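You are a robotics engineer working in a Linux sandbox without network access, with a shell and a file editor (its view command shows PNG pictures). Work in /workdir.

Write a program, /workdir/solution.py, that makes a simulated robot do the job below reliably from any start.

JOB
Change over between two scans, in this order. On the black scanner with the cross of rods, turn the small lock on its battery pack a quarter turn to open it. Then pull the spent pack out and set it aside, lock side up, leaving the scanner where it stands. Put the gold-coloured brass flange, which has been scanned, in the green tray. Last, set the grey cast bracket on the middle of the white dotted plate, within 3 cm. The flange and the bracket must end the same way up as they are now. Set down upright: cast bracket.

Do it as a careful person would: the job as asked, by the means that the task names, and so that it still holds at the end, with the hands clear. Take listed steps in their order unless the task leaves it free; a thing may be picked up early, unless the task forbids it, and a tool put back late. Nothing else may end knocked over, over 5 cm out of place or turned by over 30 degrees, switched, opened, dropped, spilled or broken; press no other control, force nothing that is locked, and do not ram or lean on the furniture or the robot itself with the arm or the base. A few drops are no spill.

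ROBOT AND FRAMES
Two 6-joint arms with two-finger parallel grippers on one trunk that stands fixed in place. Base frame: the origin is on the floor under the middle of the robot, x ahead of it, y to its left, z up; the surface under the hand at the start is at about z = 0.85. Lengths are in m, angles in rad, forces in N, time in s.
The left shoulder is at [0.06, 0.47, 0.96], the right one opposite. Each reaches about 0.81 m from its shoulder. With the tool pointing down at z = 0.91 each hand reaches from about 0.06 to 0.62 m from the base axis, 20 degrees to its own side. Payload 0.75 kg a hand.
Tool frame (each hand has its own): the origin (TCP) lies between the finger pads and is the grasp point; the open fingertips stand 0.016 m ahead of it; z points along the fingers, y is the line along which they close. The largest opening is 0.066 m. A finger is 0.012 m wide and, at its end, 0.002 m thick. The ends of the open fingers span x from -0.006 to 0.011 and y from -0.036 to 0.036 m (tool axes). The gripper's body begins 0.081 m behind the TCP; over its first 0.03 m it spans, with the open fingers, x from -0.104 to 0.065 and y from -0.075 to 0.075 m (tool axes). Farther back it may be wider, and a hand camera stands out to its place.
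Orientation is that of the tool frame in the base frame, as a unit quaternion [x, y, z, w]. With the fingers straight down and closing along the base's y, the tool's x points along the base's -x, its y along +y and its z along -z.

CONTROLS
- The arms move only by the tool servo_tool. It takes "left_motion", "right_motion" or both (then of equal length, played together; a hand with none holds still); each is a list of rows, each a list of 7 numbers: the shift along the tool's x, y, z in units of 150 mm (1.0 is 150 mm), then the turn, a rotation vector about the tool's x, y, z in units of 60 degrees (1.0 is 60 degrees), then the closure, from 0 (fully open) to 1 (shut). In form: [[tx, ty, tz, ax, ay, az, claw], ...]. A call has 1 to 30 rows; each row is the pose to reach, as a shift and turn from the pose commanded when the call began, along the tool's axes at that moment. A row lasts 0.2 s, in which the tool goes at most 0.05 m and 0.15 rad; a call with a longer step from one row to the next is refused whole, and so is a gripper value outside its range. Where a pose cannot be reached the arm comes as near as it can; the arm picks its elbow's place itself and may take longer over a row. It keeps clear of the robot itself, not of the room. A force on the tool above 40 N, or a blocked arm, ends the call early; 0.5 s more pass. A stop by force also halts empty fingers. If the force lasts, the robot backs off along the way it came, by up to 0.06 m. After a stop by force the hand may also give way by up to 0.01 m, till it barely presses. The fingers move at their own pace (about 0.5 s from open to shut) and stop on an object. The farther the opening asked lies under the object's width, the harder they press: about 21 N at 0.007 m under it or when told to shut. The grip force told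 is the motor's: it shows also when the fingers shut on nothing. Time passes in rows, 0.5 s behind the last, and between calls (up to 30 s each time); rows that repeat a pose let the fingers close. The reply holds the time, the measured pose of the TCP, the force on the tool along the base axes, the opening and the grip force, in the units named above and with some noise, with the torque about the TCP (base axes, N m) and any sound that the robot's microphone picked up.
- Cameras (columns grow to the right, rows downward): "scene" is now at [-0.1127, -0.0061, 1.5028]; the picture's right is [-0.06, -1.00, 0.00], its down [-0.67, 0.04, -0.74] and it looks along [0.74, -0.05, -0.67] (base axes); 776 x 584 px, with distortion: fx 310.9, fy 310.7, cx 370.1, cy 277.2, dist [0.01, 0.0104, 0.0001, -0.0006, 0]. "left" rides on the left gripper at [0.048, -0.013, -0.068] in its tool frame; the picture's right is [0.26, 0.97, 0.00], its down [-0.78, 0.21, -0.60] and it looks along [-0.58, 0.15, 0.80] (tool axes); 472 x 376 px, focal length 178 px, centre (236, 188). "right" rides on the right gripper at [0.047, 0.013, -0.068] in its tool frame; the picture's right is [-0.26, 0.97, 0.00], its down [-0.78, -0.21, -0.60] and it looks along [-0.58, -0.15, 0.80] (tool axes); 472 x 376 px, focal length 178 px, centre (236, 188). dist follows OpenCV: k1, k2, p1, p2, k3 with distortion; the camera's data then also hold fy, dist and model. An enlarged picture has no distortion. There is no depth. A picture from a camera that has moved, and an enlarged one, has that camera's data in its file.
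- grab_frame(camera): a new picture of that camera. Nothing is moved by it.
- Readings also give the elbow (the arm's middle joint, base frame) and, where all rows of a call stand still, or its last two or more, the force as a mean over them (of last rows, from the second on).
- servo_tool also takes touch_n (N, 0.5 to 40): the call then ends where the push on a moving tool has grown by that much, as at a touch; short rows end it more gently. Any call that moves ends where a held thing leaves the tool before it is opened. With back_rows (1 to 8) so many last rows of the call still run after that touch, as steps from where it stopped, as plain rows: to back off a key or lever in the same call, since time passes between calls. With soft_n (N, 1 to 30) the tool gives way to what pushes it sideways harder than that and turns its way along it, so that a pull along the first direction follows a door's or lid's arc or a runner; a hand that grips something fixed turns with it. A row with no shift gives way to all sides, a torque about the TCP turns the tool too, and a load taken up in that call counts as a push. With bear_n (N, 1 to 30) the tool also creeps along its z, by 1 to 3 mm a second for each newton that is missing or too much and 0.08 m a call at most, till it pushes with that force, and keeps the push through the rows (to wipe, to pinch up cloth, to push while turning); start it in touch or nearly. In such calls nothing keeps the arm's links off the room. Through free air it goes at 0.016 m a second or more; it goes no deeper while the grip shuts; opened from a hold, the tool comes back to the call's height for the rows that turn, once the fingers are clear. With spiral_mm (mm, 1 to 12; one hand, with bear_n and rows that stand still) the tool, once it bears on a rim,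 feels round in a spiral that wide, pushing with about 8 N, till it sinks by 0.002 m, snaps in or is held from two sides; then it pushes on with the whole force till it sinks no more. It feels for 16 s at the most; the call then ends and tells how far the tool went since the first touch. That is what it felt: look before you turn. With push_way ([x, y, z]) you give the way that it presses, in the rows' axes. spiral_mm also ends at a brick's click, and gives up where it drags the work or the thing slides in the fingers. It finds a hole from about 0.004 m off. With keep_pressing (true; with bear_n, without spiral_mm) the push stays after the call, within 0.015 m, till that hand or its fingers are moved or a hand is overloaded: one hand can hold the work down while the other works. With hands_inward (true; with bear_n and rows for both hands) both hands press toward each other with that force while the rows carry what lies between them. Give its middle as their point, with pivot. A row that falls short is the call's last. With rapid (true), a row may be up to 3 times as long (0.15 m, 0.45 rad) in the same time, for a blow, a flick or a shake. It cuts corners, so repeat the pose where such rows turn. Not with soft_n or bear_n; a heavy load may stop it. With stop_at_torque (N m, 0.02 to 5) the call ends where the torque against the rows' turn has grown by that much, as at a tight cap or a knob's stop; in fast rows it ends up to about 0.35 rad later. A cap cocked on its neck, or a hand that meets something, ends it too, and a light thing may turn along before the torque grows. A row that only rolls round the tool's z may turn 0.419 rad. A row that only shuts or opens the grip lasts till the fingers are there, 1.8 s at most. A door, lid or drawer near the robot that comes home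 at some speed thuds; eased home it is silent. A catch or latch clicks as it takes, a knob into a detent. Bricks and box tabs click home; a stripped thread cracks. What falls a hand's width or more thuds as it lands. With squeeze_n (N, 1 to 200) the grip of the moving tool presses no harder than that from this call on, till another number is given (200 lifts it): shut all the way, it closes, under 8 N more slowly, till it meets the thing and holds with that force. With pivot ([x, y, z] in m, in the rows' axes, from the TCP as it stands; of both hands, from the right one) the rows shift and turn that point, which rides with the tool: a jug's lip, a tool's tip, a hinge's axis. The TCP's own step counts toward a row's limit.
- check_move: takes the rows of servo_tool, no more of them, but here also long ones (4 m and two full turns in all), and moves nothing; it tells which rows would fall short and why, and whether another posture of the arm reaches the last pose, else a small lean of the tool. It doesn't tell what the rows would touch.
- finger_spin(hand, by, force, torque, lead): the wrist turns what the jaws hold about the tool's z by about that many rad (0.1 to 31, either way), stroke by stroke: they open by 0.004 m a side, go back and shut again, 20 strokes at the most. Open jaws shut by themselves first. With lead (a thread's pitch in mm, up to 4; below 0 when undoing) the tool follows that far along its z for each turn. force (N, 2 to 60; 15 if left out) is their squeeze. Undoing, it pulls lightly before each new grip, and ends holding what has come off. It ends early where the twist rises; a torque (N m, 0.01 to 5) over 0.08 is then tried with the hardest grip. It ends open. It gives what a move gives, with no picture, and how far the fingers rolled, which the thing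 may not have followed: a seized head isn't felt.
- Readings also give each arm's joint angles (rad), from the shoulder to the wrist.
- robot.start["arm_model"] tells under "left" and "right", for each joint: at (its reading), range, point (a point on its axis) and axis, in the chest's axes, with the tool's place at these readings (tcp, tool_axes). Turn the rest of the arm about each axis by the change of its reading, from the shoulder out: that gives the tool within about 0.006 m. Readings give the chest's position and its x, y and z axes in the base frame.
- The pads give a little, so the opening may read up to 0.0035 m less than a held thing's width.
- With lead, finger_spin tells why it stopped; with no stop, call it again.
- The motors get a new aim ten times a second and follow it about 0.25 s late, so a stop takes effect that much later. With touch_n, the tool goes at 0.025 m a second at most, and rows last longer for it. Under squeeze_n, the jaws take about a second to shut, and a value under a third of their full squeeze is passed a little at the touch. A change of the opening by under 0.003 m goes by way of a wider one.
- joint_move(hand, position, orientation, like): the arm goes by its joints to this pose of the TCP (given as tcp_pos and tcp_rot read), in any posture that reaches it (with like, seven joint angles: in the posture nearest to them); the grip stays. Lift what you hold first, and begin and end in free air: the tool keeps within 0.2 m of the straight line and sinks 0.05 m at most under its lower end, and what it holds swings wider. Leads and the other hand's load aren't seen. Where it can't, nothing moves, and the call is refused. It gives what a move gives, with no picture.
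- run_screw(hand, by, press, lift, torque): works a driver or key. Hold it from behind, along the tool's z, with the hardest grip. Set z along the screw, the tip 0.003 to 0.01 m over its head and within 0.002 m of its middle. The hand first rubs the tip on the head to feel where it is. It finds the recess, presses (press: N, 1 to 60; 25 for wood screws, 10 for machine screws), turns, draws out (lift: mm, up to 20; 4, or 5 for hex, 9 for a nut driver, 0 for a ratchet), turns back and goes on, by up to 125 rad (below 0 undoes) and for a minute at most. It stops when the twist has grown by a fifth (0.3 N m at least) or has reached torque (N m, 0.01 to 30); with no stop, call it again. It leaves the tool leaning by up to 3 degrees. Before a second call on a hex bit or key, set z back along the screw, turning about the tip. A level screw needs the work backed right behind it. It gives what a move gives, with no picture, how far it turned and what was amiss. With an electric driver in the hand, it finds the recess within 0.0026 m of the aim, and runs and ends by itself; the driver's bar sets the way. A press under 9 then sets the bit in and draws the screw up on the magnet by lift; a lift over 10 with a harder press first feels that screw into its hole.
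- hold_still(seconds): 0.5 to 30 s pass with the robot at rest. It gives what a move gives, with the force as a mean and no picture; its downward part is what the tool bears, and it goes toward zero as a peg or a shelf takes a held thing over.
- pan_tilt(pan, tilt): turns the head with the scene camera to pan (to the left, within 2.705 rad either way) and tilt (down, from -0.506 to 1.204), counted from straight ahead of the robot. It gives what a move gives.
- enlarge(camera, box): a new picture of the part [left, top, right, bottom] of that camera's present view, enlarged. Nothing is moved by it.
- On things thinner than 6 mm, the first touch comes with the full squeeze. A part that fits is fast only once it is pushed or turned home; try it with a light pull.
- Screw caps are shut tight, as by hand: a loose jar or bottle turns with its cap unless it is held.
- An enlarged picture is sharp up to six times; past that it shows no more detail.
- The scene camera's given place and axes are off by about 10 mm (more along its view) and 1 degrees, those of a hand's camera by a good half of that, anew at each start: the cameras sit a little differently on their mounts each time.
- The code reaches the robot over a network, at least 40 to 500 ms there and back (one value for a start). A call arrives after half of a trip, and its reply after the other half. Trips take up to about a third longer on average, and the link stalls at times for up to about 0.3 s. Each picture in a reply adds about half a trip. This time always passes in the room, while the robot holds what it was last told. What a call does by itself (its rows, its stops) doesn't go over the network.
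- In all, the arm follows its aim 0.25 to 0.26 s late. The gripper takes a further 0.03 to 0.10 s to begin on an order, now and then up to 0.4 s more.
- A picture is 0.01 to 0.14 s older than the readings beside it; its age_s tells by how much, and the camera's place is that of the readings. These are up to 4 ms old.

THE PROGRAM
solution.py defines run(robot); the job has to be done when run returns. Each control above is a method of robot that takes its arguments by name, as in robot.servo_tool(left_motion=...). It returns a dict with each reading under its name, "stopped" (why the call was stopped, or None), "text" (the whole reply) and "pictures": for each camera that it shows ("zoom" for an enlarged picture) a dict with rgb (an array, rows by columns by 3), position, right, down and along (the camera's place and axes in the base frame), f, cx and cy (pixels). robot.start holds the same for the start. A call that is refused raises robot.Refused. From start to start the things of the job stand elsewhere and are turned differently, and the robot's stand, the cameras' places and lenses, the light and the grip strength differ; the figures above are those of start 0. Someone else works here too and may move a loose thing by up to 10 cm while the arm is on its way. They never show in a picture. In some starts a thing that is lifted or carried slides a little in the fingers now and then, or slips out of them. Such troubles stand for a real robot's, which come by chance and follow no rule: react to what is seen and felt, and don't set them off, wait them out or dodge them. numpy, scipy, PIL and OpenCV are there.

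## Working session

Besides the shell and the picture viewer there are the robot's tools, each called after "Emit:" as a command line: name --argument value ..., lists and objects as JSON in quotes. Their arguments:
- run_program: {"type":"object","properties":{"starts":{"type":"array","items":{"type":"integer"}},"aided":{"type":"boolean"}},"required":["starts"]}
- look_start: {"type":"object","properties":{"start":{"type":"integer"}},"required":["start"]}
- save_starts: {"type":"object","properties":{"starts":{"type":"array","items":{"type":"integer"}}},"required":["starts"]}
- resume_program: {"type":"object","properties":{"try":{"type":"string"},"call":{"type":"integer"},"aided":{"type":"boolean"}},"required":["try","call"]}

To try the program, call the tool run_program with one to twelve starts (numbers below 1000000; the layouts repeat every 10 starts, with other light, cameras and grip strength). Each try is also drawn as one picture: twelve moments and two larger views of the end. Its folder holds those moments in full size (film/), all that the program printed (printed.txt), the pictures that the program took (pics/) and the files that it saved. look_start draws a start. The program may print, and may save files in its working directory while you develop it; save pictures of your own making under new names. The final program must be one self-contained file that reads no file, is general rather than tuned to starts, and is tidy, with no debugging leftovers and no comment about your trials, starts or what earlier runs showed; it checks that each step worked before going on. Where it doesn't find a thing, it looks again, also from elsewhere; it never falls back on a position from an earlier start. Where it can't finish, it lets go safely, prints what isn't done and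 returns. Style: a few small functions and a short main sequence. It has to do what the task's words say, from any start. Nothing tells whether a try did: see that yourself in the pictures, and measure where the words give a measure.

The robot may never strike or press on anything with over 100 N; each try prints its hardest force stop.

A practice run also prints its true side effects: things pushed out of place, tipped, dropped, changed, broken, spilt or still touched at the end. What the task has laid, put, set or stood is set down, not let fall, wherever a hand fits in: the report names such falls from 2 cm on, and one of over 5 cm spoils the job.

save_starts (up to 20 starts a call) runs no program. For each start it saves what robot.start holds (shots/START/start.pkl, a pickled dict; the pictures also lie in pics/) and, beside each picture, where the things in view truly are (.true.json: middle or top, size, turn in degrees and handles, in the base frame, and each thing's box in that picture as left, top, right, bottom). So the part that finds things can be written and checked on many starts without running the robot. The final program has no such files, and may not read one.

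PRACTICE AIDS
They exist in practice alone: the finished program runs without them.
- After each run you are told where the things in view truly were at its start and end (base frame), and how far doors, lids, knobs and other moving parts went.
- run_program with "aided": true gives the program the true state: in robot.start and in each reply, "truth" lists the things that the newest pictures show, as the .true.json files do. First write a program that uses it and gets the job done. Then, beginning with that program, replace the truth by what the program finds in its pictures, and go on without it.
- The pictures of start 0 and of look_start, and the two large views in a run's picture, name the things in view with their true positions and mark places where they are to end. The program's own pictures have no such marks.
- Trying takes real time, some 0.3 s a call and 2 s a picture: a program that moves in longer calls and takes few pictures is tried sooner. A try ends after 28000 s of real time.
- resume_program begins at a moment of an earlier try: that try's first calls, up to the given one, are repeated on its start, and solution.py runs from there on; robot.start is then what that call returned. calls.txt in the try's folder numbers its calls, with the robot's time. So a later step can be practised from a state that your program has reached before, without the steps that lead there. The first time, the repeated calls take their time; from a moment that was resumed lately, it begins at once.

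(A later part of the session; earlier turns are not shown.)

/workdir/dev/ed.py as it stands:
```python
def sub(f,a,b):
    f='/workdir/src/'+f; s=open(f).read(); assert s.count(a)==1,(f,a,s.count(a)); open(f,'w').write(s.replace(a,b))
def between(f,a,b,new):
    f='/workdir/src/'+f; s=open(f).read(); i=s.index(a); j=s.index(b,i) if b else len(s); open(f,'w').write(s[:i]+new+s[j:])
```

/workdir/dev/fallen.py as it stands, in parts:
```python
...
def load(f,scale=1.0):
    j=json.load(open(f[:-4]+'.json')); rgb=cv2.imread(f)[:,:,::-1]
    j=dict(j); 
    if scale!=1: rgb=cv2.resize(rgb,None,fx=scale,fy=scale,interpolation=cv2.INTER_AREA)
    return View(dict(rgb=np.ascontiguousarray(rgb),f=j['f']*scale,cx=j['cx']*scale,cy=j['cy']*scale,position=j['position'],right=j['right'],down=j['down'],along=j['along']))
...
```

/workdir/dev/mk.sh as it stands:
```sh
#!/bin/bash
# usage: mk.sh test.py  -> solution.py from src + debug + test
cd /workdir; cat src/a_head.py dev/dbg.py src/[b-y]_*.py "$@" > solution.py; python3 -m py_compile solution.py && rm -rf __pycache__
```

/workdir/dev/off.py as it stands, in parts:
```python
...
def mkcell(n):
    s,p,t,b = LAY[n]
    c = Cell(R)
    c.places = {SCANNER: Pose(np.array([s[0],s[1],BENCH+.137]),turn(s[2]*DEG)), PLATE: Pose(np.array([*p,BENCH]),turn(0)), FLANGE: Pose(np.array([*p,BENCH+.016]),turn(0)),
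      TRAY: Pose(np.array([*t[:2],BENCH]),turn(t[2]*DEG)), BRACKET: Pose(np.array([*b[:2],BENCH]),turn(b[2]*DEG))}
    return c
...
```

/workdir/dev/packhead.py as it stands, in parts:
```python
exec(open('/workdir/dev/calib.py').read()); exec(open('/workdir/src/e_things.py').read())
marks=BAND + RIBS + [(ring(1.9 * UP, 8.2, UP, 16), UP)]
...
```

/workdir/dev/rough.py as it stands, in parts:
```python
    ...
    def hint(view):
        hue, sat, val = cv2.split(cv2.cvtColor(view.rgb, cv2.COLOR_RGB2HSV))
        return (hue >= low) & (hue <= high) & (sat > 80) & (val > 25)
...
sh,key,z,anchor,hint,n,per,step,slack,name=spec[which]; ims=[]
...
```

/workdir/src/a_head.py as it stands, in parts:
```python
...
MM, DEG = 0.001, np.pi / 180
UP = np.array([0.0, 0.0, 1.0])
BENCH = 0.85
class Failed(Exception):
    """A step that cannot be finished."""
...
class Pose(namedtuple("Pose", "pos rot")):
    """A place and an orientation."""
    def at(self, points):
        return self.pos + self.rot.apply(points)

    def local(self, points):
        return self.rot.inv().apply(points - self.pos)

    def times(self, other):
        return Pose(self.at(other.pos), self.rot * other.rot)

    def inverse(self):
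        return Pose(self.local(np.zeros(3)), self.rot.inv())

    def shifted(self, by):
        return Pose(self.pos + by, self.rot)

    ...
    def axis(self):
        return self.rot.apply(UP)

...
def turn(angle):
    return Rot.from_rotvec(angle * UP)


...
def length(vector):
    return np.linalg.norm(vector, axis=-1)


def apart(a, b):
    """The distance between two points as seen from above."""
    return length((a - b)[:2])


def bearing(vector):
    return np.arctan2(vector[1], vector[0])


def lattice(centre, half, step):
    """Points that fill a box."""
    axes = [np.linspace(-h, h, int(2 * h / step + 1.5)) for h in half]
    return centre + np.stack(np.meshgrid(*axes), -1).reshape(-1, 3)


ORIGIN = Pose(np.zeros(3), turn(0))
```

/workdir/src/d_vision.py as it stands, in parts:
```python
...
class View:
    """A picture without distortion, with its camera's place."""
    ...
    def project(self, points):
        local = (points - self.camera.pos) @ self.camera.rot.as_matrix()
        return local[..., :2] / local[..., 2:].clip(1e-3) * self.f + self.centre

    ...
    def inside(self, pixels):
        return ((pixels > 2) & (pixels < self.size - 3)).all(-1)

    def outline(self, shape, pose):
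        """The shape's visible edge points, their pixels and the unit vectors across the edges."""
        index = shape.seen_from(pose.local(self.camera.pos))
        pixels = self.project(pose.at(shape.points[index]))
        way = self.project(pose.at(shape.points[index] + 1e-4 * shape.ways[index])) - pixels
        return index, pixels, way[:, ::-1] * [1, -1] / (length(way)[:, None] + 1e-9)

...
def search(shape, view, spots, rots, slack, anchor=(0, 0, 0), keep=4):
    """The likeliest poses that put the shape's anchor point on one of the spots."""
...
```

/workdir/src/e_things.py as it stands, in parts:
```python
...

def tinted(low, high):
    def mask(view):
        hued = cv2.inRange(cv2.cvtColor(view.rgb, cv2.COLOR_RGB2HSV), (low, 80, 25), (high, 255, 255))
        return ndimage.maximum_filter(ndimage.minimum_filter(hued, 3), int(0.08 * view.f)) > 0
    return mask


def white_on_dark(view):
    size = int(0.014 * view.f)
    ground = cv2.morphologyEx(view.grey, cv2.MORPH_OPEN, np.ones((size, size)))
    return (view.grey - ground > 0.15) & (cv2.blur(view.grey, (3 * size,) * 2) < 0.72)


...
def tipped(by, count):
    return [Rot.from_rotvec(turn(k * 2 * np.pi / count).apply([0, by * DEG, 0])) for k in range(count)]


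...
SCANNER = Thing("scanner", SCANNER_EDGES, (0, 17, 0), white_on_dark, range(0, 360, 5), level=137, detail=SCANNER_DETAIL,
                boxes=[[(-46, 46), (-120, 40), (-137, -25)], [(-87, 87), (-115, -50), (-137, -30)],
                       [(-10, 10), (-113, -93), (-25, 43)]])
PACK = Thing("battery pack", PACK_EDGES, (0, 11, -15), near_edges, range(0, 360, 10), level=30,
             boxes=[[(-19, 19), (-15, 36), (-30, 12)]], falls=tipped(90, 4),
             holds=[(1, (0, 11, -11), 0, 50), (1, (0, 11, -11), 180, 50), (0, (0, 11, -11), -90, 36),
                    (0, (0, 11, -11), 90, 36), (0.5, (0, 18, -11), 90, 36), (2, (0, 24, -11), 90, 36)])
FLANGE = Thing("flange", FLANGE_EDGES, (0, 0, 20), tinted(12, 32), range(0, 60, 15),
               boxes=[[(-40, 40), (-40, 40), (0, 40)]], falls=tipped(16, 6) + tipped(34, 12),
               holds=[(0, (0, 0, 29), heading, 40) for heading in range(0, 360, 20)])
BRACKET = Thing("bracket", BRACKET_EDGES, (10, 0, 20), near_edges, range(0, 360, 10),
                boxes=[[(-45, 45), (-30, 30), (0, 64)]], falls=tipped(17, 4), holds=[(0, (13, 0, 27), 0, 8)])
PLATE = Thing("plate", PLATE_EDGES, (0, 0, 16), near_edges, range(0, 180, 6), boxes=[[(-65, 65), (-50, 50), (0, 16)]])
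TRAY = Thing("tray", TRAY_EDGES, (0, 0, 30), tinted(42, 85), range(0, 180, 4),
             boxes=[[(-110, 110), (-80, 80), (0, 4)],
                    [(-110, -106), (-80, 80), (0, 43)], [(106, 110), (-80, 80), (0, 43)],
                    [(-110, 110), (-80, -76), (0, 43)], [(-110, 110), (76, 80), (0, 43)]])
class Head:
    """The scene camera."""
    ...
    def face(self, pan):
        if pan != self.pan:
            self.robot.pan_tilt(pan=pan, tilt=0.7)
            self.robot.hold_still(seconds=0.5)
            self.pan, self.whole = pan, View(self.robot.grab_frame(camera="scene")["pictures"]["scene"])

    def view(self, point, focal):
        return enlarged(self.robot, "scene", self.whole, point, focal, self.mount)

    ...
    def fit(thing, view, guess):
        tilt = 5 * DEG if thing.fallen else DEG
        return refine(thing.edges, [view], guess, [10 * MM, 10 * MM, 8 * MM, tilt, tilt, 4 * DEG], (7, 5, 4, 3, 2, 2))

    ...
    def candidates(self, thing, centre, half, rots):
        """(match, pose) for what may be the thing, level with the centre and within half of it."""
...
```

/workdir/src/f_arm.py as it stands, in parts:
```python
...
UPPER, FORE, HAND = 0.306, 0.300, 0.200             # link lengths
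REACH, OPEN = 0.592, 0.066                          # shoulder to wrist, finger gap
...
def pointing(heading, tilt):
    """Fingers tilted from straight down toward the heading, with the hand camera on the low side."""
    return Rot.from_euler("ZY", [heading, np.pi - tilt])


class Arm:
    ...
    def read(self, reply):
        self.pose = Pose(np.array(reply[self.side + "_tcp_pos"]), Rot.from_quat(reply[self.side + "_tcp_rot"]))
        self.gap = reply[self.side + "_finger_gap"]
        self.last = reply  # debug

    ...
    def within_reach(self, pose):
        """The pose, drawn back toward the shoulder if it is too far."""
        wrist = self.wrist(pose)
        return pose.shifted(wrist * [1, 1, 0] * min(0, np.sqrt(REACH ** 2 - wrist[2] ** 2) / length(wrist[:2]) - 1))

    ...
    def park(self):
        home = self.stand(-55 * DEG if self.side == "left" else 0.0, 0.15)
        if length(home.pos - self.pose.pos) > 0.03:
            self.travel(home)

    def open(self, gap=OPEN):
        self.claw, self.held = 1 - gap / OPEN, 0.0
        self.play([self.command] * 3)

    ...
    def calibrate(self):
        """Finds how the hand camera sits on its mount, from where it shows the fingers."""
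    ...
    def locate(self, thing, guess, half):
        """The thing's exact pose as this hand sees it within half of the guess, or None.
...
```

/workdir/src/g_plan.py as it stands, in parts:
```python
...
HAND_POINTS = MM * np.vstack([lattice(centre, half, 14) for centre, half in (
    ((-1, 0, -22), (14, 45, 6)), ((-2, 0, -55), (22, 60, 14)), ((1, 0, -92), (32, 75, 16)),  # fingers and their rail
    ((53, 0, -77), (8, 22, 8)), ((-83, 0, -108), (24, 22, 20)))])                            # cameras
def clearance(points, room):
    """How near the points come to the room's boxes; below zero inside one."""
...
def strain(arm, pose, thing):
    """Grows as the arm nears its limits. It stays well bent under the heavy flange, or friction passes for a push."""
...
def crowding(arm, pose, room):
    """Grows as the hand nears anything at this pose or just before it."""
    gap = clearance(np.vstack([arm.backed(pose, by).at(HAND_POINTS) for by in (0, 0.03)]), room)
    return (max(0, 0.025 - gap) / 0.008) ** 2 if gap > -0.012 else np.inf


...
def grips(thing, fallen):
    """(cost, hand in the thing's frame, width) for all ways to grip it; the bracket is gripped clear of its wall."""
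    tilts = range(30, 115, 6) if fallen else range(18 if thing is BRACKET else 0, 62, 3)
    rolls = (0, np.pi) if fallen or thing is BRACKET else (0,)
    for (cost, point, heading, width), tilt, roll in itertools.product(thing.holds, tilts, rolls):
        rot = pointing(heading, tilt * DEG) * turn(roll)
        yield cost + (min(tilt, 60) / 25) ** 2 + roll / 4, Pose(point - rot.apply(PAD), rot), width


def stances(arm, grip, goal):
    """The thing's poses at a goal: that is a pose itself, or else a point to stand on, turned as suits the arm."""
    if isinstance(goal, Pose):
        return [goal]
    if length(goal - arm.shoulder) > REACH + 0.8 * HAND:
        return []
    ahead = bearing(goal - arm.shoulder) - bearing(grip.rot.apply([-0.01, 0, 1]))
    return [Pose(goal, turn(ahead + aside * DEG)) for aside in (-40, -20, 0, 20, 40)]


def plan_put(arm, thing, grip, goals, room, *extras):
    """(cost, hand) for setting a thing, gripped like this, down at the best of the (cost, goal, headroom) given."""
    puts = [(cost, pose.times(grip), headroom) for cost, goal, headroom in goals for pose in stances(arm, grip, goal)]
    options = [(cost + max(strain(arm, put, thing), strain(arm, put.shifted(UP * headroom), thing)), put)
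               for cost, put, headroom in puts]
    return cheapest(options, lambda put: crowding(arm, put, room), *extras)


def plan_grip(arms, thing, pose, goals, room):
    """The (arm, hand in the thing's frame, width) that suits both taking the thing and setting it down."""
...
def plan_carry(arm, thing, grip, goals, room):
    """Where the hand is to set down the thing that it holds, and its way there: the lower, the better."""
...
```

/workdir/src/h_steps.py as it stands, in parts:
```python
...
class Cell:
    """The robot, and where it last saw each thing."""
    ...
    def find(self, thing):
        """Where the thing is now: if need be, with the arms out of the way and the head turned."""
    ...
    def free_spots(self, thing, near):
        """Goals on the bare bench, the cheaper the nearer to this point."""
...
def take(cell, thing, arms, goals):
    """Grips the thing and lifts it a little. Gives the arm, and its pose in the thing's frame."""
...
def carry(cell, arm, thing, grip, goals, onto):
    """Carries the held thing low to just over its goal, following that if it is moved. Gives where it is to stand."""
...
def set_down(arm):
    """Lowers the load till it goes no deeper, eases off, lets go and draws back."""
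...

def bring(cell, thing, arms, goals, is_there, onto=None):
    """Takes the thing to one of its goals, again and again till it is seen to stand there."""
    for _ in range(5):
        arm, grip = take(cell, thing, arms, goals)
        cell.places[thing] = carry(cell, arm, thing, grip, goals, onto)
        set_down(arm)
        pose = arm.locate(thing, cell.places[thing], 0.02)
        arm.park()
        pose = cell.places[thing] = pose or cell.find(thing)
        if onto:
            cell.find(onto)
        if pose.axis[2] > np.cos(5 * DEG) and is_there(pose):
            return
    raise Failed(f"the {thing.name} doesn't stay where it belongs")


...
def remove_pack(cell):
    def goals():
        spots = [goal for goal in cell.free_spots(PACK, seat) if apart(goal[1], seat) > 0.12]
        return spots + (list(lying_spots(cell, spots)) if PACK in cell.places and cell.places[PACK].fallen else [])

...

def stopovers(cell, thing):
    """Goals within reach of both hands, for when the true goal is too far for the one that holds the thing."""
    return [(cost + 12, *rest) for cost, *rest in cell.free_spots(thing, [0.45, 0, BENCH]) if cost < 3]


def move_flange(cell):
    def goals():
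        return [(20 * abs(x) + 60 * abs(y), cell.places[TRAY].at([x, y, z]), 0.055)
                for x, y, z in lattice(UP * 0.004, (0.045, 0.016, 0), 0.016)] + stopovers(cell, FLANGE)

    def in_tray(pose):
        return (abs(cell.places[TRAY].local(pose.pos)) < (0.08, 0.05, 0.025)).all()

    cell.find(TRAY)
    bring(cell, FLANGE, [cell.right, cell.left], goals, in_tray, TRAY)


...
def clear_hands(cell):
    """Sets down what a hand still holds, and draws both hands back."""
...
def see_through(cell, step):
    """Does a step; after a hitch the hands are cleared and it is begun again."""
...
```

View /workdir/pics/m.png

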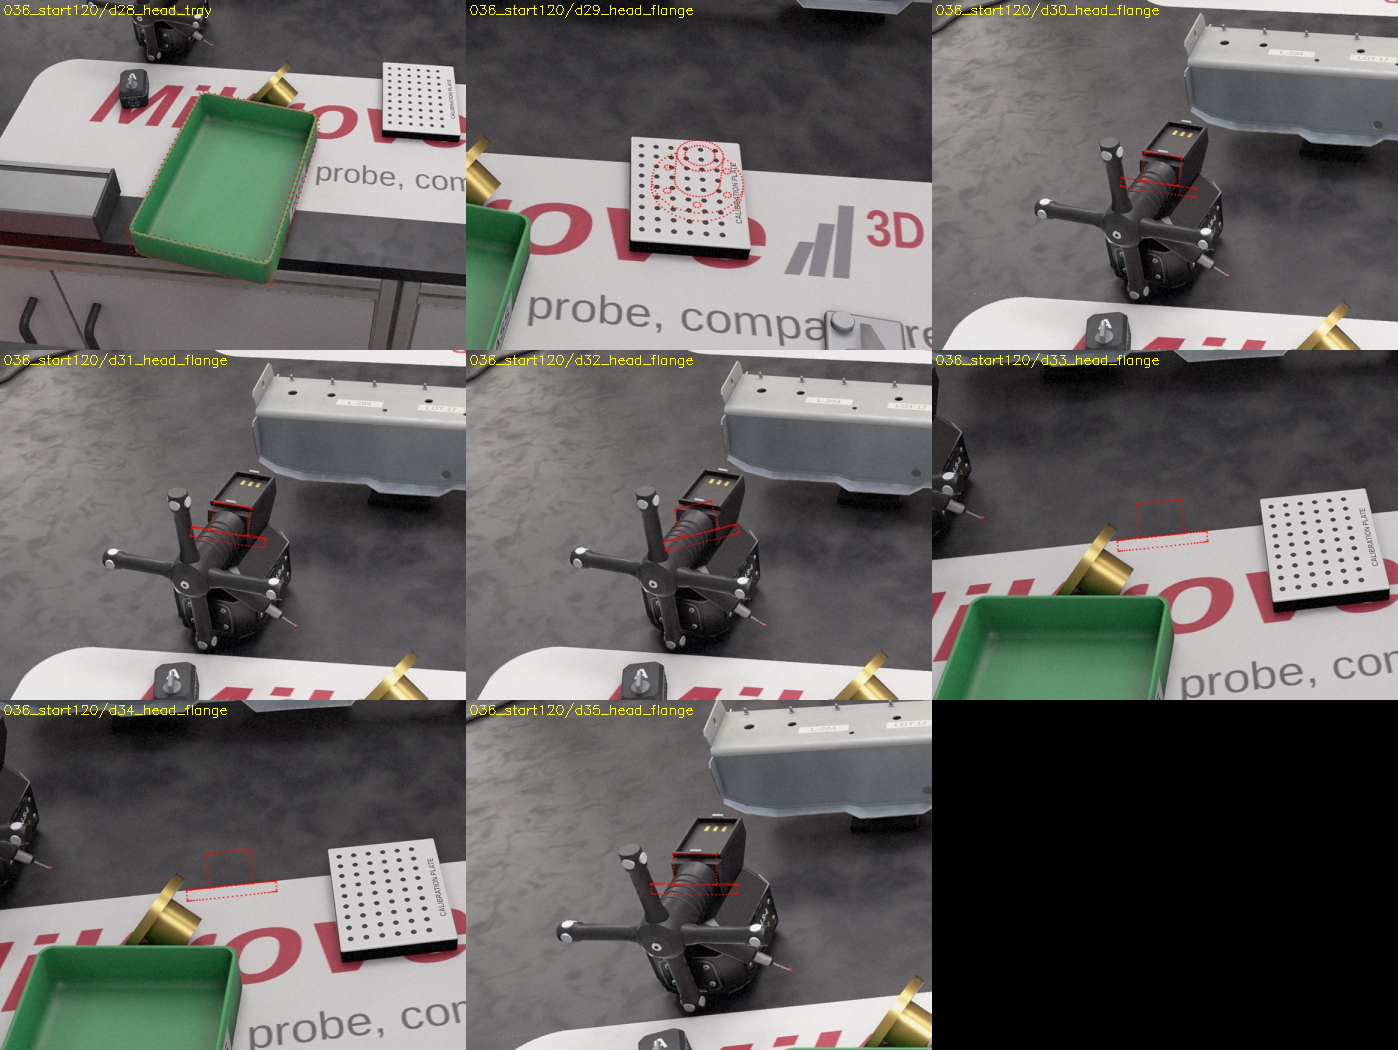

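```bash
cd /workdir && cp -r src dev/src_036 && cat dev/off.py dev/dbg.py dev/ed.py dev/mc.py; for i in 160 161 162 163 164 165 166 167 171 172; do python3 -c "
import json;d=json.load(open('runs/036_start120/pics/${i}_zoom.json'));print($i,{k:d[k] for k in d if k in('f','focal_px','cx','cy')} or list(d))"; done
```

```text
# offline planning harness
import glob, pickle, time
src = open('src/a_head.py').read() + "\ndef _r(x): return round(float(x),1) if isinstance(x,(float,np.floating)) else [_r(y) for y in x] if isinstance(x,(list,tuple)) else x\ndef log(*a): print(*map(_r,a))\ndef dump(*a): pass\ndef state(*a): pass\ndef finish(): pass\nnp.set_printoptions(precision=1, suppress=True, linewidth=200)\n" + ''.join(open(f).read() for f in sorted(glob.glob('src/[b-y]_*.py')))
exec(src)
class R: start = pickle.load(open('shots/0/start.pkl','rb'))
LAY = {
0: ((.692,.276,-94),(.54,-.09),(.395,.114,167),(.376,-.219,174)),
1: ((.604,.372,-6),(.54,-.09),(.383,.128,9),(.33,-.141,-63)),
2: ((.614,.343,78),(.54,-.19),(.418,.056,5),(.365,-.224,61)),
3: ((.586,.345,49),(.54,-.09),(.503,.097,-177),(.374,-.142,-66)),
4: ((.589,.229,33),(.54,-.19),(.366,-.058,-97),(.356,-.239,-91)),
5: ((.617,.201,102),(.54,-.19),(.375,.005,-107),(.333,-.206,116)),
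6: ((.669,.354,90),(.59,-.14),(.622,.075,143),(.448,-.246,148)),
7: ((.712,.226,95),(.54,-.29),(.525,-.045,-34),(.339,-.253,84)),
8: ((.576,.33,43),(.54,-.19),(.564,.017,-116),(.33,-.32,12)),
9: ((.622,.292,79),(.54,-.09),(.414,.144,41),(.425,-.195,-2))}
def mkcell(n):
    s,p,t,b = LAY[n]
    c = Cell(R)
    c.places = {SCANNER: Pose(np.array([s[0],s[1],BENCH+.137]),turn(s[2]*DEG)), PLATE: Pose(np.array([*p,BENCH]),turn(0)), FLANGE: Pose(np.array([*p,BENCH+.016]),turn(0)),
      TRAY: Pose(np.array([*t[:2],BENCH]),turn(t[2]*DEG)), BRACKET: Pose(np.array([*b[:2],BENCH]),turn(b[2]*DEG))}
    return c
def topview(c, pts=(), hands=()):
    S=520; im=np.full((int(.62*S),int(1.15*S),3),255,np.uint8)
    P=lambda p:(int((0.62-p[1])*S),int((0.85-p[0])*S))
    for pose,boxes in c.room():
        for b in boxes:
            if b[2][1]==BENCH: continue
            q=[P(pose.at([x,y,0])) for x,y in ((b[0][0],b[1][0]),(b[0][1],b[1][0]),(b[0][1],b[1][1]),(b[0][0],b[1][1]))]
            cv2.polylines(im,[np.array(q)],True,(0,0,0),1)
    for p,col in pts: cv2.circle(im,P(p),2,col,-1)
    for h in hands:
        for p in h.at(HAND_POINTS): cv2.circle(im,P(p),0,(255,0,0),-1)
        cv2.circle(im,P(h.pos),4,(255,0,255),-1)
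    cv2.rectangle(im,(0,0),im.shape[1::-1],(0,0,0))
    return im
def sheet(ims,cols=3):
    while len(ims)%cols: ims.append(np.zeros_like(ims[0]))
    cv2.imwrite('pics/m.png',np.vstack([np.hstack(ims[i:i+cols]) for i in range(0,len(ims),cols)]))

import pickle, builtins
np.set_printoptions(precision=1, suppress=True, linewidth=200)
_log=[]
def _r(x):
    if isinstance(x,(float,np.floating)): return round(float(x),2)
    if isinstance(x,(list,tuple)): return [_r(y) for y in x]
    return x
def log(*a):
    with open('log.txt','a') as f: builtins.print(*[_r(x) for x in a],file=f)
def finish(): pass
def state(a, tag=''):
    L=a.last; s=a.side
    log('  ',tag,'t',L['t'],'pos',a.pose.pos/MM,'F',L[s+'_wrist_force'],'gap',a.gap*1000,L[s+'_gripper_force'])
_n=[0]
def dump(tag, views, items, k=1.0):
    ims=[]
    for view in views:
        a=(255*(view.rgb[:,:,::-1]/255.)**0.7).astype(np.uint8).copy()
        for (sh,pose),col in zip(items,itertools.cycle([(0,0,255),(0,255,0),(255,0,255),(255,255,0),(0,255,255)])):
            if pose is None: continue
            for u in view.outline(sh,pose)[1]:
                if abs(u).max()<1e4: cv2.circle(a,(int(u[0]*16),int(u[1]*16)),10,col,-1,cv2.LINE_AA,4)
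        ims.append(a)
    H=max(a.shape[0] for a in ims)
    _n[0]+=1; log('    -> d%02d'%_n[0])
    cv2.imwrite('d%02d_%s.jpg'%(_n[0],tag.replace(' ','_')), np.hstack([cv2.copyMakeBorder(a,0,H-a.shape[0],0,0,0) for a in ims]))
def sub(f,a,b):
    f='/workdir/src/'+f; s=open(f).read(); assert s.count(a)==1,(f,a,s.count(a)); open(f,'w').write(s.replace(a,b))
def between(f,a,b,new):
    f='/workdir/src/'+f; s=open(f).read(); i=s.index(a); j=s.index(b,i) if b else len(s); open(f,'w').write(s[:i]+new+s[j:])
exec(open('dev/off.py').read())
import sys
def log(*a): pass
def attempt(c,seat):
    try:
        g=[x for x in c.free_spots(PACK, seat) if length((x[1]-seat)[:2])>0.12]; g+=list(lying_spots(c,g))
        pose=c.places[PACK]; room=c.room(PACK)
        arm,grip,w=plan_grip([c.left],PACK,pose,g,room)
        arm.pose=arm.within_reach(pose.times(grip).shifted(UP*0.018))
        put,way=plan_carry(arm,PACK,grip,g,room); c.places[PACK]=p=put.times(grip.inverse())
        return ('lay' if p.fallen else 'UP'),(round(np.arccos(-grip.axis[2])/DEG),round(clearance(pose.times(grip).at(HAND_POINTS),room)/MM),round(clearance(put.at(HAND_POINTS),room)/MM),round(max(length(arm.wrist(p)) for p in way)/MM))
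    except Failed as e: return 'FAIL',str(e)[:9]
for yaw in range(0,360,45):
    c=mkcell(int(sys.argv[1])); seat=c.places[SCANNER].pos
    spot=np.array([float(sys.argv[2]),float(sys.argv[3]),0]); face=yaw//45%2
    rot=turn(yaw*DEG)*Rot.from_euler('y',90*DEG)*turn(face*90*DEG)
    c.places[PACK]=Pose(spot+UP*(BENCH+(0.018,0.025)[face])-rot.apply(PACK.anchor),rot); t=time.time()
    out=[]
    for k in range(3):
        out+=attempt(c,seat)
        if out[-2]!='lay': break
    print(yaw,face,*out,'%.0fs'%(time.time()-t),flush=True)
160 {'f': 1693.9, 'cx': 64.2, 'cy': 181.6}
161 {'f': 848.2, 'cx': 226.7, 'cy': 230.7}
163 {'f': 851.5, 'cx': 553.5, 'cy': 235.6}
164 {'f': 851.8, 'cx': 104.0, 'cy': 190.3}
165 {'f': 1693.9, 'cx': 720.1, 'cy': 456.9}
166 {'f': 1693.9, 'cx': 720.1, 'cy': 456.9}
167 {'f': 1705.9, 'cx': 726.7, 'cy': 456.0}
171 {'f': 848.2, 'cx': 738.5, 'cy': 189.7}
172 {'f': 851.0, 'cx': 284.4, 'cy': 225.3}Traceback (most recent call last):
  File "<string>", line 2, in <module>
    import json;d=json.load(open('runs/036_start120/pics/162_zoom.json'));print(162,{k:d[k] for k in d if k in('f','focal_px','cx','cy')} or list(d))
                            ~~~~^^^^^^^^^^^^^^^^^^^^^^^^^^^^^^^^^^^^^^^^
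FileNotFoundError: [Errno 2] No such file or directory: 'runs/036_start120/pics/162_zoom.json'
```

```bash
cd /workdir && cat > /tmp/e.py <<'EOF'
exec(open('/workdir/dev/ed.py').read())
sub('e_things.py',"falls=tipped(16, 6) + tipped(34, 12),","falls=tipped(16, 6) + tipped(34, 12) + tipped(123, 24),")
EOF
python3 /tmp/e.py
cat > dev/v1.py <<'EOF'
exec(open('dev/off.py').read())
import json,sys
from PIL import Image
def load(f):
    d=json.load(open(f+'.json')); d['rgb']=np.array(Image.open(f+'.png').convert('RGB')); return View(d)
ims=[]
for i,c in ((163,(.52,.25)),(164,(.5,-.22)),(171,(.52,.25)),(172,(.5,-.22))):
    v=load('runs/036_start120/pics/%d_zoom'%i)
    h=Head(None); h.view=lambda *a:v; t=time.time()
    r=h.candidates(FLANGE,np.array([*c,BENCH+.005]),0.27,FLANGE.upright+FLANGE.fallen)
    print(i,time.time()-t)
    for m,p in sorted(r,key=lambda x:-x[0]): print('  %.2f'%m,p.at(FLANGE.anchor)/MM,np.arccos(p.axis[2])/DEG,bearing(p.axis)/DEG)
EOF
python3 dev/v1.py
```

```text
163 2.4297704696655273
  0.51 [789.4 326.9 875.6] 123.51575788496318 -101.68516985319323
  0.51 [789.4 326.9 875.6] 123.51575788386229 -101.68516985581553
  0.49 [791.5 324.9 873.9] 123.10622071944853 -90.80820655522713
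  0.49 [791.5 324.9 873.9] 123.10622071916539 -90.80820655551007
  0.32 [782.4 311.7 876.2] 119.24542793677867 -123.48727616318044
  0.31 [781.3 311.5 876.2] 118.95126478073135 -123.5334965051716
164 0.7905538082122803
  0.38 [489.8  34.5 876.6] 129.78199719348797 -165.92521806661347
  0.38 [489.8  34.5 876.6] 129.781997193496 -165.92521806661054
  0.34 [482.7  36.3 872.3] 129.33764050647122 176.361920720919
  0.34 [482.7  36.3 872.3] 129.33764050647721 176.36192072092607
  0.33 [511.9  40.3 877. ] 124.27668273615063 -28.34180570308358
  0.30 [512.7  51.3 875.5] 124.03731893131705 32.11243423301893
171 2.18061900138855
  0.51 [791.1 331.8 873.1] 125.4474717230528 -100.93942436997531
  0.51 [791.1 331.8 873.1] 125.44747172326738 -100.93942437036864
  0.49 [789.7 328.9 874.2] 124.45171510280422 -93.5185567015825
  0.46 [788.  329.3 872.9] 123.50457698071065 -91.27406410704772
  0.44 [786.6 275.3 877.1] 124.666857773869 -85.4074915777272
  0.44 [786.9 275.3 877.1] 124.71842686212722 -85.4022506088664
172 0.7468173503875732
  0.37 [475.7  45.3 878.7] 129.47549494633972 -179.165694097819
  0.33 [476.7  47.2 876.4] 128.68205187590144 -175.53176294222152
  0.33 [476.3  49.9 878. ] 129.31268770747272 179.95787703644694
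  0.32 [479.6  53.7 873.3] 124.8621149569297 -153.76157799292244
  0.32 [479.6  53.7 873.3] 124.86211494712467 -153.76157800432276
  0.31 [514.2  50.6 875. ] 122.908426720218 31.85372581879762
```

```bash
cd /workdir && cat > dev/v2.py <<'EOF'
exec(open('dev/off.py').read())
import json,sys
from PIL import Image
def load(f):
    d=json.load(open(f+'.json')); d['rgb']=np.array(Image.open(f+'.png').convert('RGB')); return View(d)
v=load('runs/036_start120/pics/163_zoom')
rots=tipped(123,24)
spots=lattice(np.array([.517,.101,.877]),(.03,.03,0),.0035)
g=search(FLANGE.edges,v,spots,rots,3,FLANGE.anchor,keep=6)
r=[Head.fit(FLANGE,v,x) for x in g]
for m,p in r: print('  %.2f'%m,p.at(FLANGE.anchor)/MM,np.arccos(p.axis[2])/DEG,bearing(p.axis)/DEG)
a=v.rgb[:,:,::-1].copy()
m,p=max(r,key=lambda x:x[0])
c=v.project(p.at(FLANGE.anchor)).astype(int)
big=cv2.resize(a,None,fx=4,fy=4,interpolation=cv2.INTER_CUBIC)
for u in v.outline(FLANGE.edges,p)[1]: cv2.circle(big,(int(u[0]*4+2),int(u[1]*4+2)),1,(0,0,255),-1)
crop=big[c[1]*4-292:c[1]*4+292,max(0,c[0]*4-300):c[0]*4+300]
hued = cv2.inRange(cv2.cvtColor(v.rgb, cv2.COLOR_RGB2HSV), (12, 80, 25), (32, 255, 255))
a[FLANGE.hint(v)]//=2; a[hued>0]=(255,0,255)
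cv2.imwrite('pics/m.png',np.hstack([a,cv2.resize(crop,(crop.shape[1],a.shape[0]))]))
EOF
python3 dev/v2.py
```

```text
  0.64 [524.7 104.7 877.8] 121.41141751515363 -116.74054727023017
  0.59 [516.8 108.7 877.8] 121.38350386745702 -116.45164446551793
  0.33 [531.  103.8 876.2] 126.89255930656864 131.80923101381325
  0.41 [507.1  98.1 880.5] 122.0436015754301 123.39690050949399
  0.47 [515.3 109.2 878.1] 118.51369143238722 130.78466567103044
  0.39 [523.8 107.3 875.1] 122.50703468452986 123.98829950590472
```

View /workdir/pics/m.png

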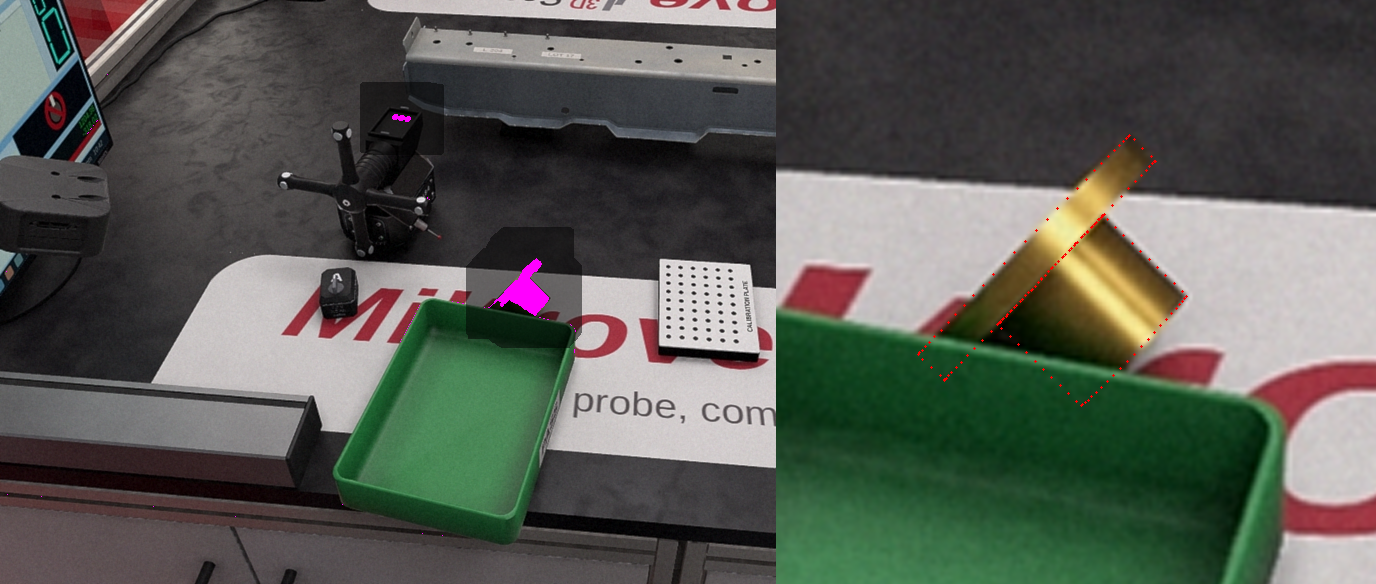

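```bash
cd /workdir && cat > /tmp/e.py <<'EOF'
exec(open('/workdir/dev/ed.py').read())
between('e_things.py',"def tinted(","def white_on_dark",'''def tinted(low, high, window):
    def mask(view):
        hued = cv2.inRange(cv2.cvtColor(view.rgb, cv2.COLOR_RGB2HSV), (low, 80, 25), (high, 255, 255))
        return cv2.blur(hued, (int(window * view.f),) * 2) > 40
    return mask


''')
sub('e_things.py',"tinted(12, 32)","tinted(12, 32, 0.05)")
sub('e_things.py',"tinted(42, 85)","tinted(42, 85, 0.14)")
EOF
python3 /tmp/e.py; python3 dev/v1.py
cat > dev/v3.py <<'EOF'
exec(open('dev/off.py').read())
import json,sys,re
from PIL import Image
def load(f):
    d=json.load(open(f+'.json')); d['rgb']=np.array(Image.open(f+'.png').convert('RGB')); return View(d)
for d in sorted(glob.glob('runs/03[256]_*')):
    n=int(d.split('start')[1]); c=mkcell(n%10); out=[]
    fs=[f[:-5] for f in sorted(glob.glob(d+'/pics/*_zoom.json'))]
    for th,win,(lo,hi) in ((FLANGE,.05,(12,32)),(TRAY,.14,(42,85))):
        vals=[]
        for f in fs[:30]:
            j=json.load(open(f+'.json'))
            if j['position'][2]<1.4 or not 800<j['f']<1200: continue
            v=load(f); p=v.project(c.places[th].at(th.anchor))
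            if not v.inside(p): continue
            h=cv2.inRange(cv2.cvtColor(v.rgb, cv2.COLOR_RGB2HSV), (lo, 80, 25), (hi, 255, 255))
            b=cv2.blur(h,(int(win*v.f),)*2); u,w=p.astype(int)
            vals.append(b[max(0,w-15):w+15,max(0,u-15):u+15].max())
            if len(vals)==3: break
        out.append([int(x) for x in vals])
    print(n,out,end='; ')
EOF
python3 dev/v3.py
```

```text
163 1.4550907611846924
  0.64 [525.  104.7 877.5] 121.40615953459499 -116.73588870496756
  0.60 [526.9 104.9 875.8] 121.36539423792588 -116.72740339486683
  0.42 [518.4 109.2 876.3] 120.59178498759474 131.64018942240156
  0.42 [509.9  98.5 877.8] 122.03012590737933 123.37354247701202
  0.41 [509.3  98.4 878.4] 122.18335730450859 123.62657689131042
  0.36 [534.4  91.3 877. ] 34.887682511262256 -12.363355971788119
164 0.007648468017578125
171 1.0487430095672607
  0.63 [527.7 105.8 876. ] 122.52132438688446 -116.06434289419323
  0.62 [526.1 105.5 877.5] 122.58396251619776 -116.209888129318
  0.37 [510.8  99.5 878.1] 121.43676185049569 123.5676181098842
  0.37 [510.8  99.5 878.1] 121.43676185049357 123.5676181098878
  0.35 [536.8  93.5 875.8] 34.292655386368665 -8.587258863524891
  0.33 [526.1 106.8 874.7] 122.06158914665592 -137.78389057746907
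172 0.007533550262451172
106 [[254, 253, 253], [241, 240, 240]]; 81 [[255, 254, 255], [255, 255, 255]]; 82 [[253, 253, 252], [254, 254, 254]]; 83 [[255, 255, 255], [255, 255, 255]]; 84 [[254, 254, 254], [255, 255, 255]]; 85 [[255, 255, 255], [255, 255, 255]]; 88 [[252, 254, 251], [249, 248, 248]]; 90 [[254, 254, 254], [255, 255, 255]]; 96 [[253, 252, 251], [235, 234, 234]]; 99 [[255, 254, 255], [255, 255, 255]]; 100 [[255, 254, 255], [255, 255, 255]]; 102 [[254, 254, 254], [255, 255, 255]]; 103 [[253, 254, 254], [255, 255, 255]]; 104 [[255, 255, 255], [243, 253, 242]]; 107 [[201, 202, 180], [249, 249, 249]]; 108 [[246, 244, 234], [247, 247, 247]]; 109 [[255, 255, 255], [252, 252, 255]]; 110 [[254, 254, 255], [255, 255, 255]]; 116 [[252, 252, 253], [238, 238, 239]]; 117 [[254, 254, 254], [254, 254, 254]]; 111 [[255, 255, 255], [236, 230, 224]]; 113 [[249, 249, 248], [255, 255, 255]]; 119 [[255, 254, 254], [252, 251, 248]]; 120 [[255, 254, 255], [255, 255, 255]]; 126 [[251, 250, 252], [235, 235, 234]]; 127 [[255], [246, 245, 244]]; 130 [[252, 251, 251], [255, 255, 255]]; 
```

```bash
cd /workdir && cat > /tmp/e.py <<'EOF'
exec(open('/workdir/dev/ed.py').read())
sub('g_plan.py',"    tilts = range(30, 115, 6) if fallen else range(18 if thing is BRACKET else 0, 62, 3)\n",
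"    tilts = range(30, 115 if thing is PACK else 91, 6) if fallen else range(18 if thing is BRACKET else 0, 62, 3)\n")
between('g_plan.py',"def stances(","def plan_put",'''def stances(arm, grip, goal):
    """The thing's poses at a goal: that is a pose itself, or else a point to stand on, turned as suits the arm.
    Gripped from its side, it is set on its edge, from where it rocks upright."""
    if isinstance(goal, Pose):
        return [goal]
    if length(goal - arm.shoulder) > REACH + 0.8 * HAND:
        return []
    heading, on_edge = bearing(grip.rot.apply([-0.01, 0, 1])), grip.axis[2] > -np.cos(69 * DEG)
    lean = Rot.from_euler("ZYZ", [bearing(goal - arm.shoulder), 32 * DEG * on_edge, -heading])
    return [Pose(goal + 0.02 * on_edge * UP, turn(aside * DEG) * lean) for aside in (-40, -20, 0, 20, 40)]


''')
between('h_steps.py',"def bring(","def stopovers",'''def rescues(cell, thing, arms):
    """Goals on the bare bench for a fallen thing: upright, or else lying with room for a hand to stand it up next."""
    lying, room = cell.places[thing], cell.room(thing)
    for cost, spot, headroom in cell.free_spots(thing, lying.pos):
        yield cost, spot, headroom
        for arm, side in itertools.product(arms, (105, -105)):
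            heading = bearing(spot - arm.shoulder) + side * DEG
            laid = Pose(np.r_[spot[:2], lying.pos[2]], turn(heading - bearing(lying.axis)) * lying.rot)
            hand = Pose(laid.at(thing.holds[0][1]), pointing(heading + np.pi, 50 * DEG))
            if strain(arm, hand, thing) < np.inf:
                yield 8 + strain(arm, hand, thing) + crowding(arm, hand, room), laid, headroom


def bring(cell, thing, arms, places, is_there, onto=None):
    """Takes the thing to one of these places, again and again till it is seen to stand there."""
    def goals():
        return places() + (list(rescues(cell, thing, arms)) if cell.places.get(thing, ORIGIN).fallen else [])

    for _ in range(6):
        arm, grip = take(cell, thing, arms, goals)
        cell.places[thing] = carry(cell, arm, thing, grip, goals, onto)
        set_down(arm)
        pose = arm.locate(thing, cell.places[thing], 0.02)
        arm.park()
        pose = cell.places[thing] = pose or cell.find(thing)
        if onto:
            cell.find(onto)
        if pose.axis[2] > np.cos(5 * DEG) and is_there(pose):
            return
    raise Failed(f"the {thing.name} doesn't stay where it belongs")


def remove_pack(cell):
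    def places():
        return [goal for goal in cell.free_spots(PACK, seat) if apart(goal[1], seat) > 0.12]

    for thing in (TRAY, PLATE, FLANGE, BRACKET):
        cell.find(thing)
    seat = cell.places[SCANNER].pos
    bring(cell, PACK, [cell.left], places, lambda pose: abs(pose.pos[2] - BENCH - PACK.level) < 0.015)


''')
s=open('/workdir/src/h_steps.py').read()
i=s.index("def move_flange")
s=s[:i]+s[i:].replace("def goals():","def places():").replace(", goals, ",", places, ")
open('/workdir/src/h_steps.py','w').write(s)
EOF
python3 /tmp/e.py
cat > dev/mf.py <<'EOF'
exec(open('dev/off.py').read())
import sys
def log(*a): pass
def attempt(c):
    try:
        arms=[c.right,c.left]
        g=[(20 * abs(x) + 60 * abs(y), c.places[TRAY].at([x, y, z]), 0.055) for x, y, z in lattice(UP * 0.004, (0.045, 0.016, 0), 0.016)] + stopovers(c, FLANGE)
        if c.places[FLANGE].fallen: g+=list(rescues(c,FLANGE,arms))
        pose=c.places[FLANGE]; room=c.room(FLANGE)
        arm,grip,w=plan_grip(arms,FLANGE,pose,g,room)
        arm.pose=arm.within_reach(pose.times(grip).shifted(UP*0.018))
        put,way=plan_carry(arm,FLANGE,grip,g,room); p=put.times(grip.inverse())
        c.places[FLANGE]=p if p.fallen else Pose(p.pos*[1,1,0]+UP*BENCH,turn(0))
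        tray=(abs(c.places[TRAY].local(p.pos)) < (0.08, 0.05, 0.04)).all()
        return ('lay' if p.fallen else 'TRAY' if tray else 'up'),(arm.side[0],round(np.arccos(-grip.axis[2])/DEG),round(clearance(pose.times(grip).at(HAND_POINTS),room)/MM),round(clearance(put.at(HAND_POINTS),room)/MM),*(p.pos[:2]*100).round().astype(int).tolist())
    except Failed as e: return 'FAIL',str(e)[:14]
for yaw in range(-116,240,int(sys.argv[4])):
    c=mkcell(int(sys.argv[1]))
    if sys.argv[1]=='0': c.places[TRAY]=Pose(np.array([.374,.137,BENCH]),turn(171*DEG)); c.places[PACK]=Pose(np.array([.508,.28,BENCH+.03]),turn(0))
    spot=np.array([float(sys.argv[2]),float(sys.argv[3]),0])
    rot=turn(yaw*DEG)*Rot.from_euler('y',123*DEG)
    c.places[FLANGE]=Pose(spot+UP*(BENCH+.0277)-rot.apply(FLANGE.anchor),rot); t=time.time()
    out=[]
    for k in range(4):
        out+=attempt(c)
        if out[-2] in('FAIL','TRAY'): break
    print(yaw,*out,'%.0fs'%(time.time()-t),flush=True)
EOF
timeout 560 python3 dev/mf.py 0 .52 .102 60
```

```text
-116 up ('l', 84, -1, 14, 54, 11) TRAY ('l', 27, 23, 20, 37, 14) 2s
-56 FAIL the flange is  0s
4 FAIL the flange is  0s
64 up ('l', 78, -2, 22, 54, 9) TRAY ('l', 30, 19, 21, 40, 13) 2s
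124 up ('l', 90, 2, 21, 60, 9) TRAY ('l', 39, 16, 11, 42, 13) 2s
184 up ('l', 72, -1, 27, 54, 11) TRAY ('l', 27, 23, 20, 37, 14) 2s
```

```bash
cd /workdir && cat > dev/test_fl.py <<'EOF'

def run(robot):
    cell = Cell(robot); cell.head.face(0.1)
    for arm in (cell.left, cell.right):
        arm.park(); arm.calibrate(); arm.park()
    for thing in (TRAY, PLATE, BRACKET): cell.find(thing)
    cell.places[SCANNER]=Pose(np.array([.694,.276,.987]),turn(-93*DEG))
    cell.places[PACK]=Pose(np.array([.508,.28,.88]),turn(0))
    cell.places[FLANGE]=Pose(np.array([.545,-.1,.865]),turn(0))
    try: see_through(cell, move_flange); print('ok')
    except Failed as e: print(e); clear_hands(cell)
EOF
dev/mk.sh dev/test_fl.py
```

```text
(no output)
```

Emit:
resume_program --try "036_start120" --call 126

```text
start 120: the program ran to its end; ended at 784 s after 274 calls; force stops 21, the hardest at 47 N; side effects: none; picture: runs/037_start120/film.png
truly, at the start (base frame, m): scanner battery lock middle [0.692, 0.276, 0.992], turned to 0.0 degrees (shut 0.0, open 90.0); laser scanner middle [0.652, 0.279, 0.939], turned -94.0 degrees; brass flange middle [0.54, -0.09, 0.886], turned 0.0 degrees; pass tray top [0.395, 0.114, 0.854], turned 167.0 degrees; cast bracket middle [0.376, -0.219, 0.882], turned 174.0 degrees; calibration plate middle [0.54, -0.09, 0.858], turned 0.0 degrees; parts tray middle [0.395, 0.114, 0.872], turned 167.0 degrees; scan button middle [0.622, -0.6, 0.904], slid to -0.0 (shut 0.0, open 0.003); battery pack middle [0.703, 0.275, 0.971], turned -94.0 degrees; clear button middle [0.622, -0.645, 0.904], slid to -0.0 (shut 0.0, open 0.003)
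truly, at the end (base frame, m): scanner battery lock middle [0.508, 0.298, 0.885], turned to 90.0 degrees (shut 0.0, open 90.0); laser scanner middle [0.655, 0.282, 0.939], turned -101.0 degrees; brass flange middle [0.474, 0.115, 0.874], turned 52.0 degrees; pass tray top [0.413, 0.137, 0.854], turned 174.0 degrees; cast bracket middle [0.376, -0.219, 0.882], turned 174.0 degrees; calibration plate middle [0.54, -0.09, 0.858], turned 0.0 degrees; parts tray middle [0.413, 0.137, 0.872], turned 174.0 degrees
truly, parts that move: scanner battery lock turns from 0 (shut) to 90 (open) degrees: 0 at the start, 0 to 90 on the way, 90 at the end; scan button slides from 0 (shut) to 3 (open) mm: -0 at the start, -0 to -0 on the way, -0 at the end; clear button slides from 0 (shut) to 3 (open) mm: -0 at the start, -0 to -0 on the way, -0 at the end; mode dial turns from -55 (shut) to 55 (open) degrees: -55 at the start, -55 to -55 on the way, -55 at the end; print button slides from 0 (shut) to 3 (open) mm: -0 at the start, -0 to -0 on the way, -0 at the end; light button slides from 0 (shut) to 3 (open) mm: -0 at the start, -0 to -0 on the way, -0 at the end
ok
```

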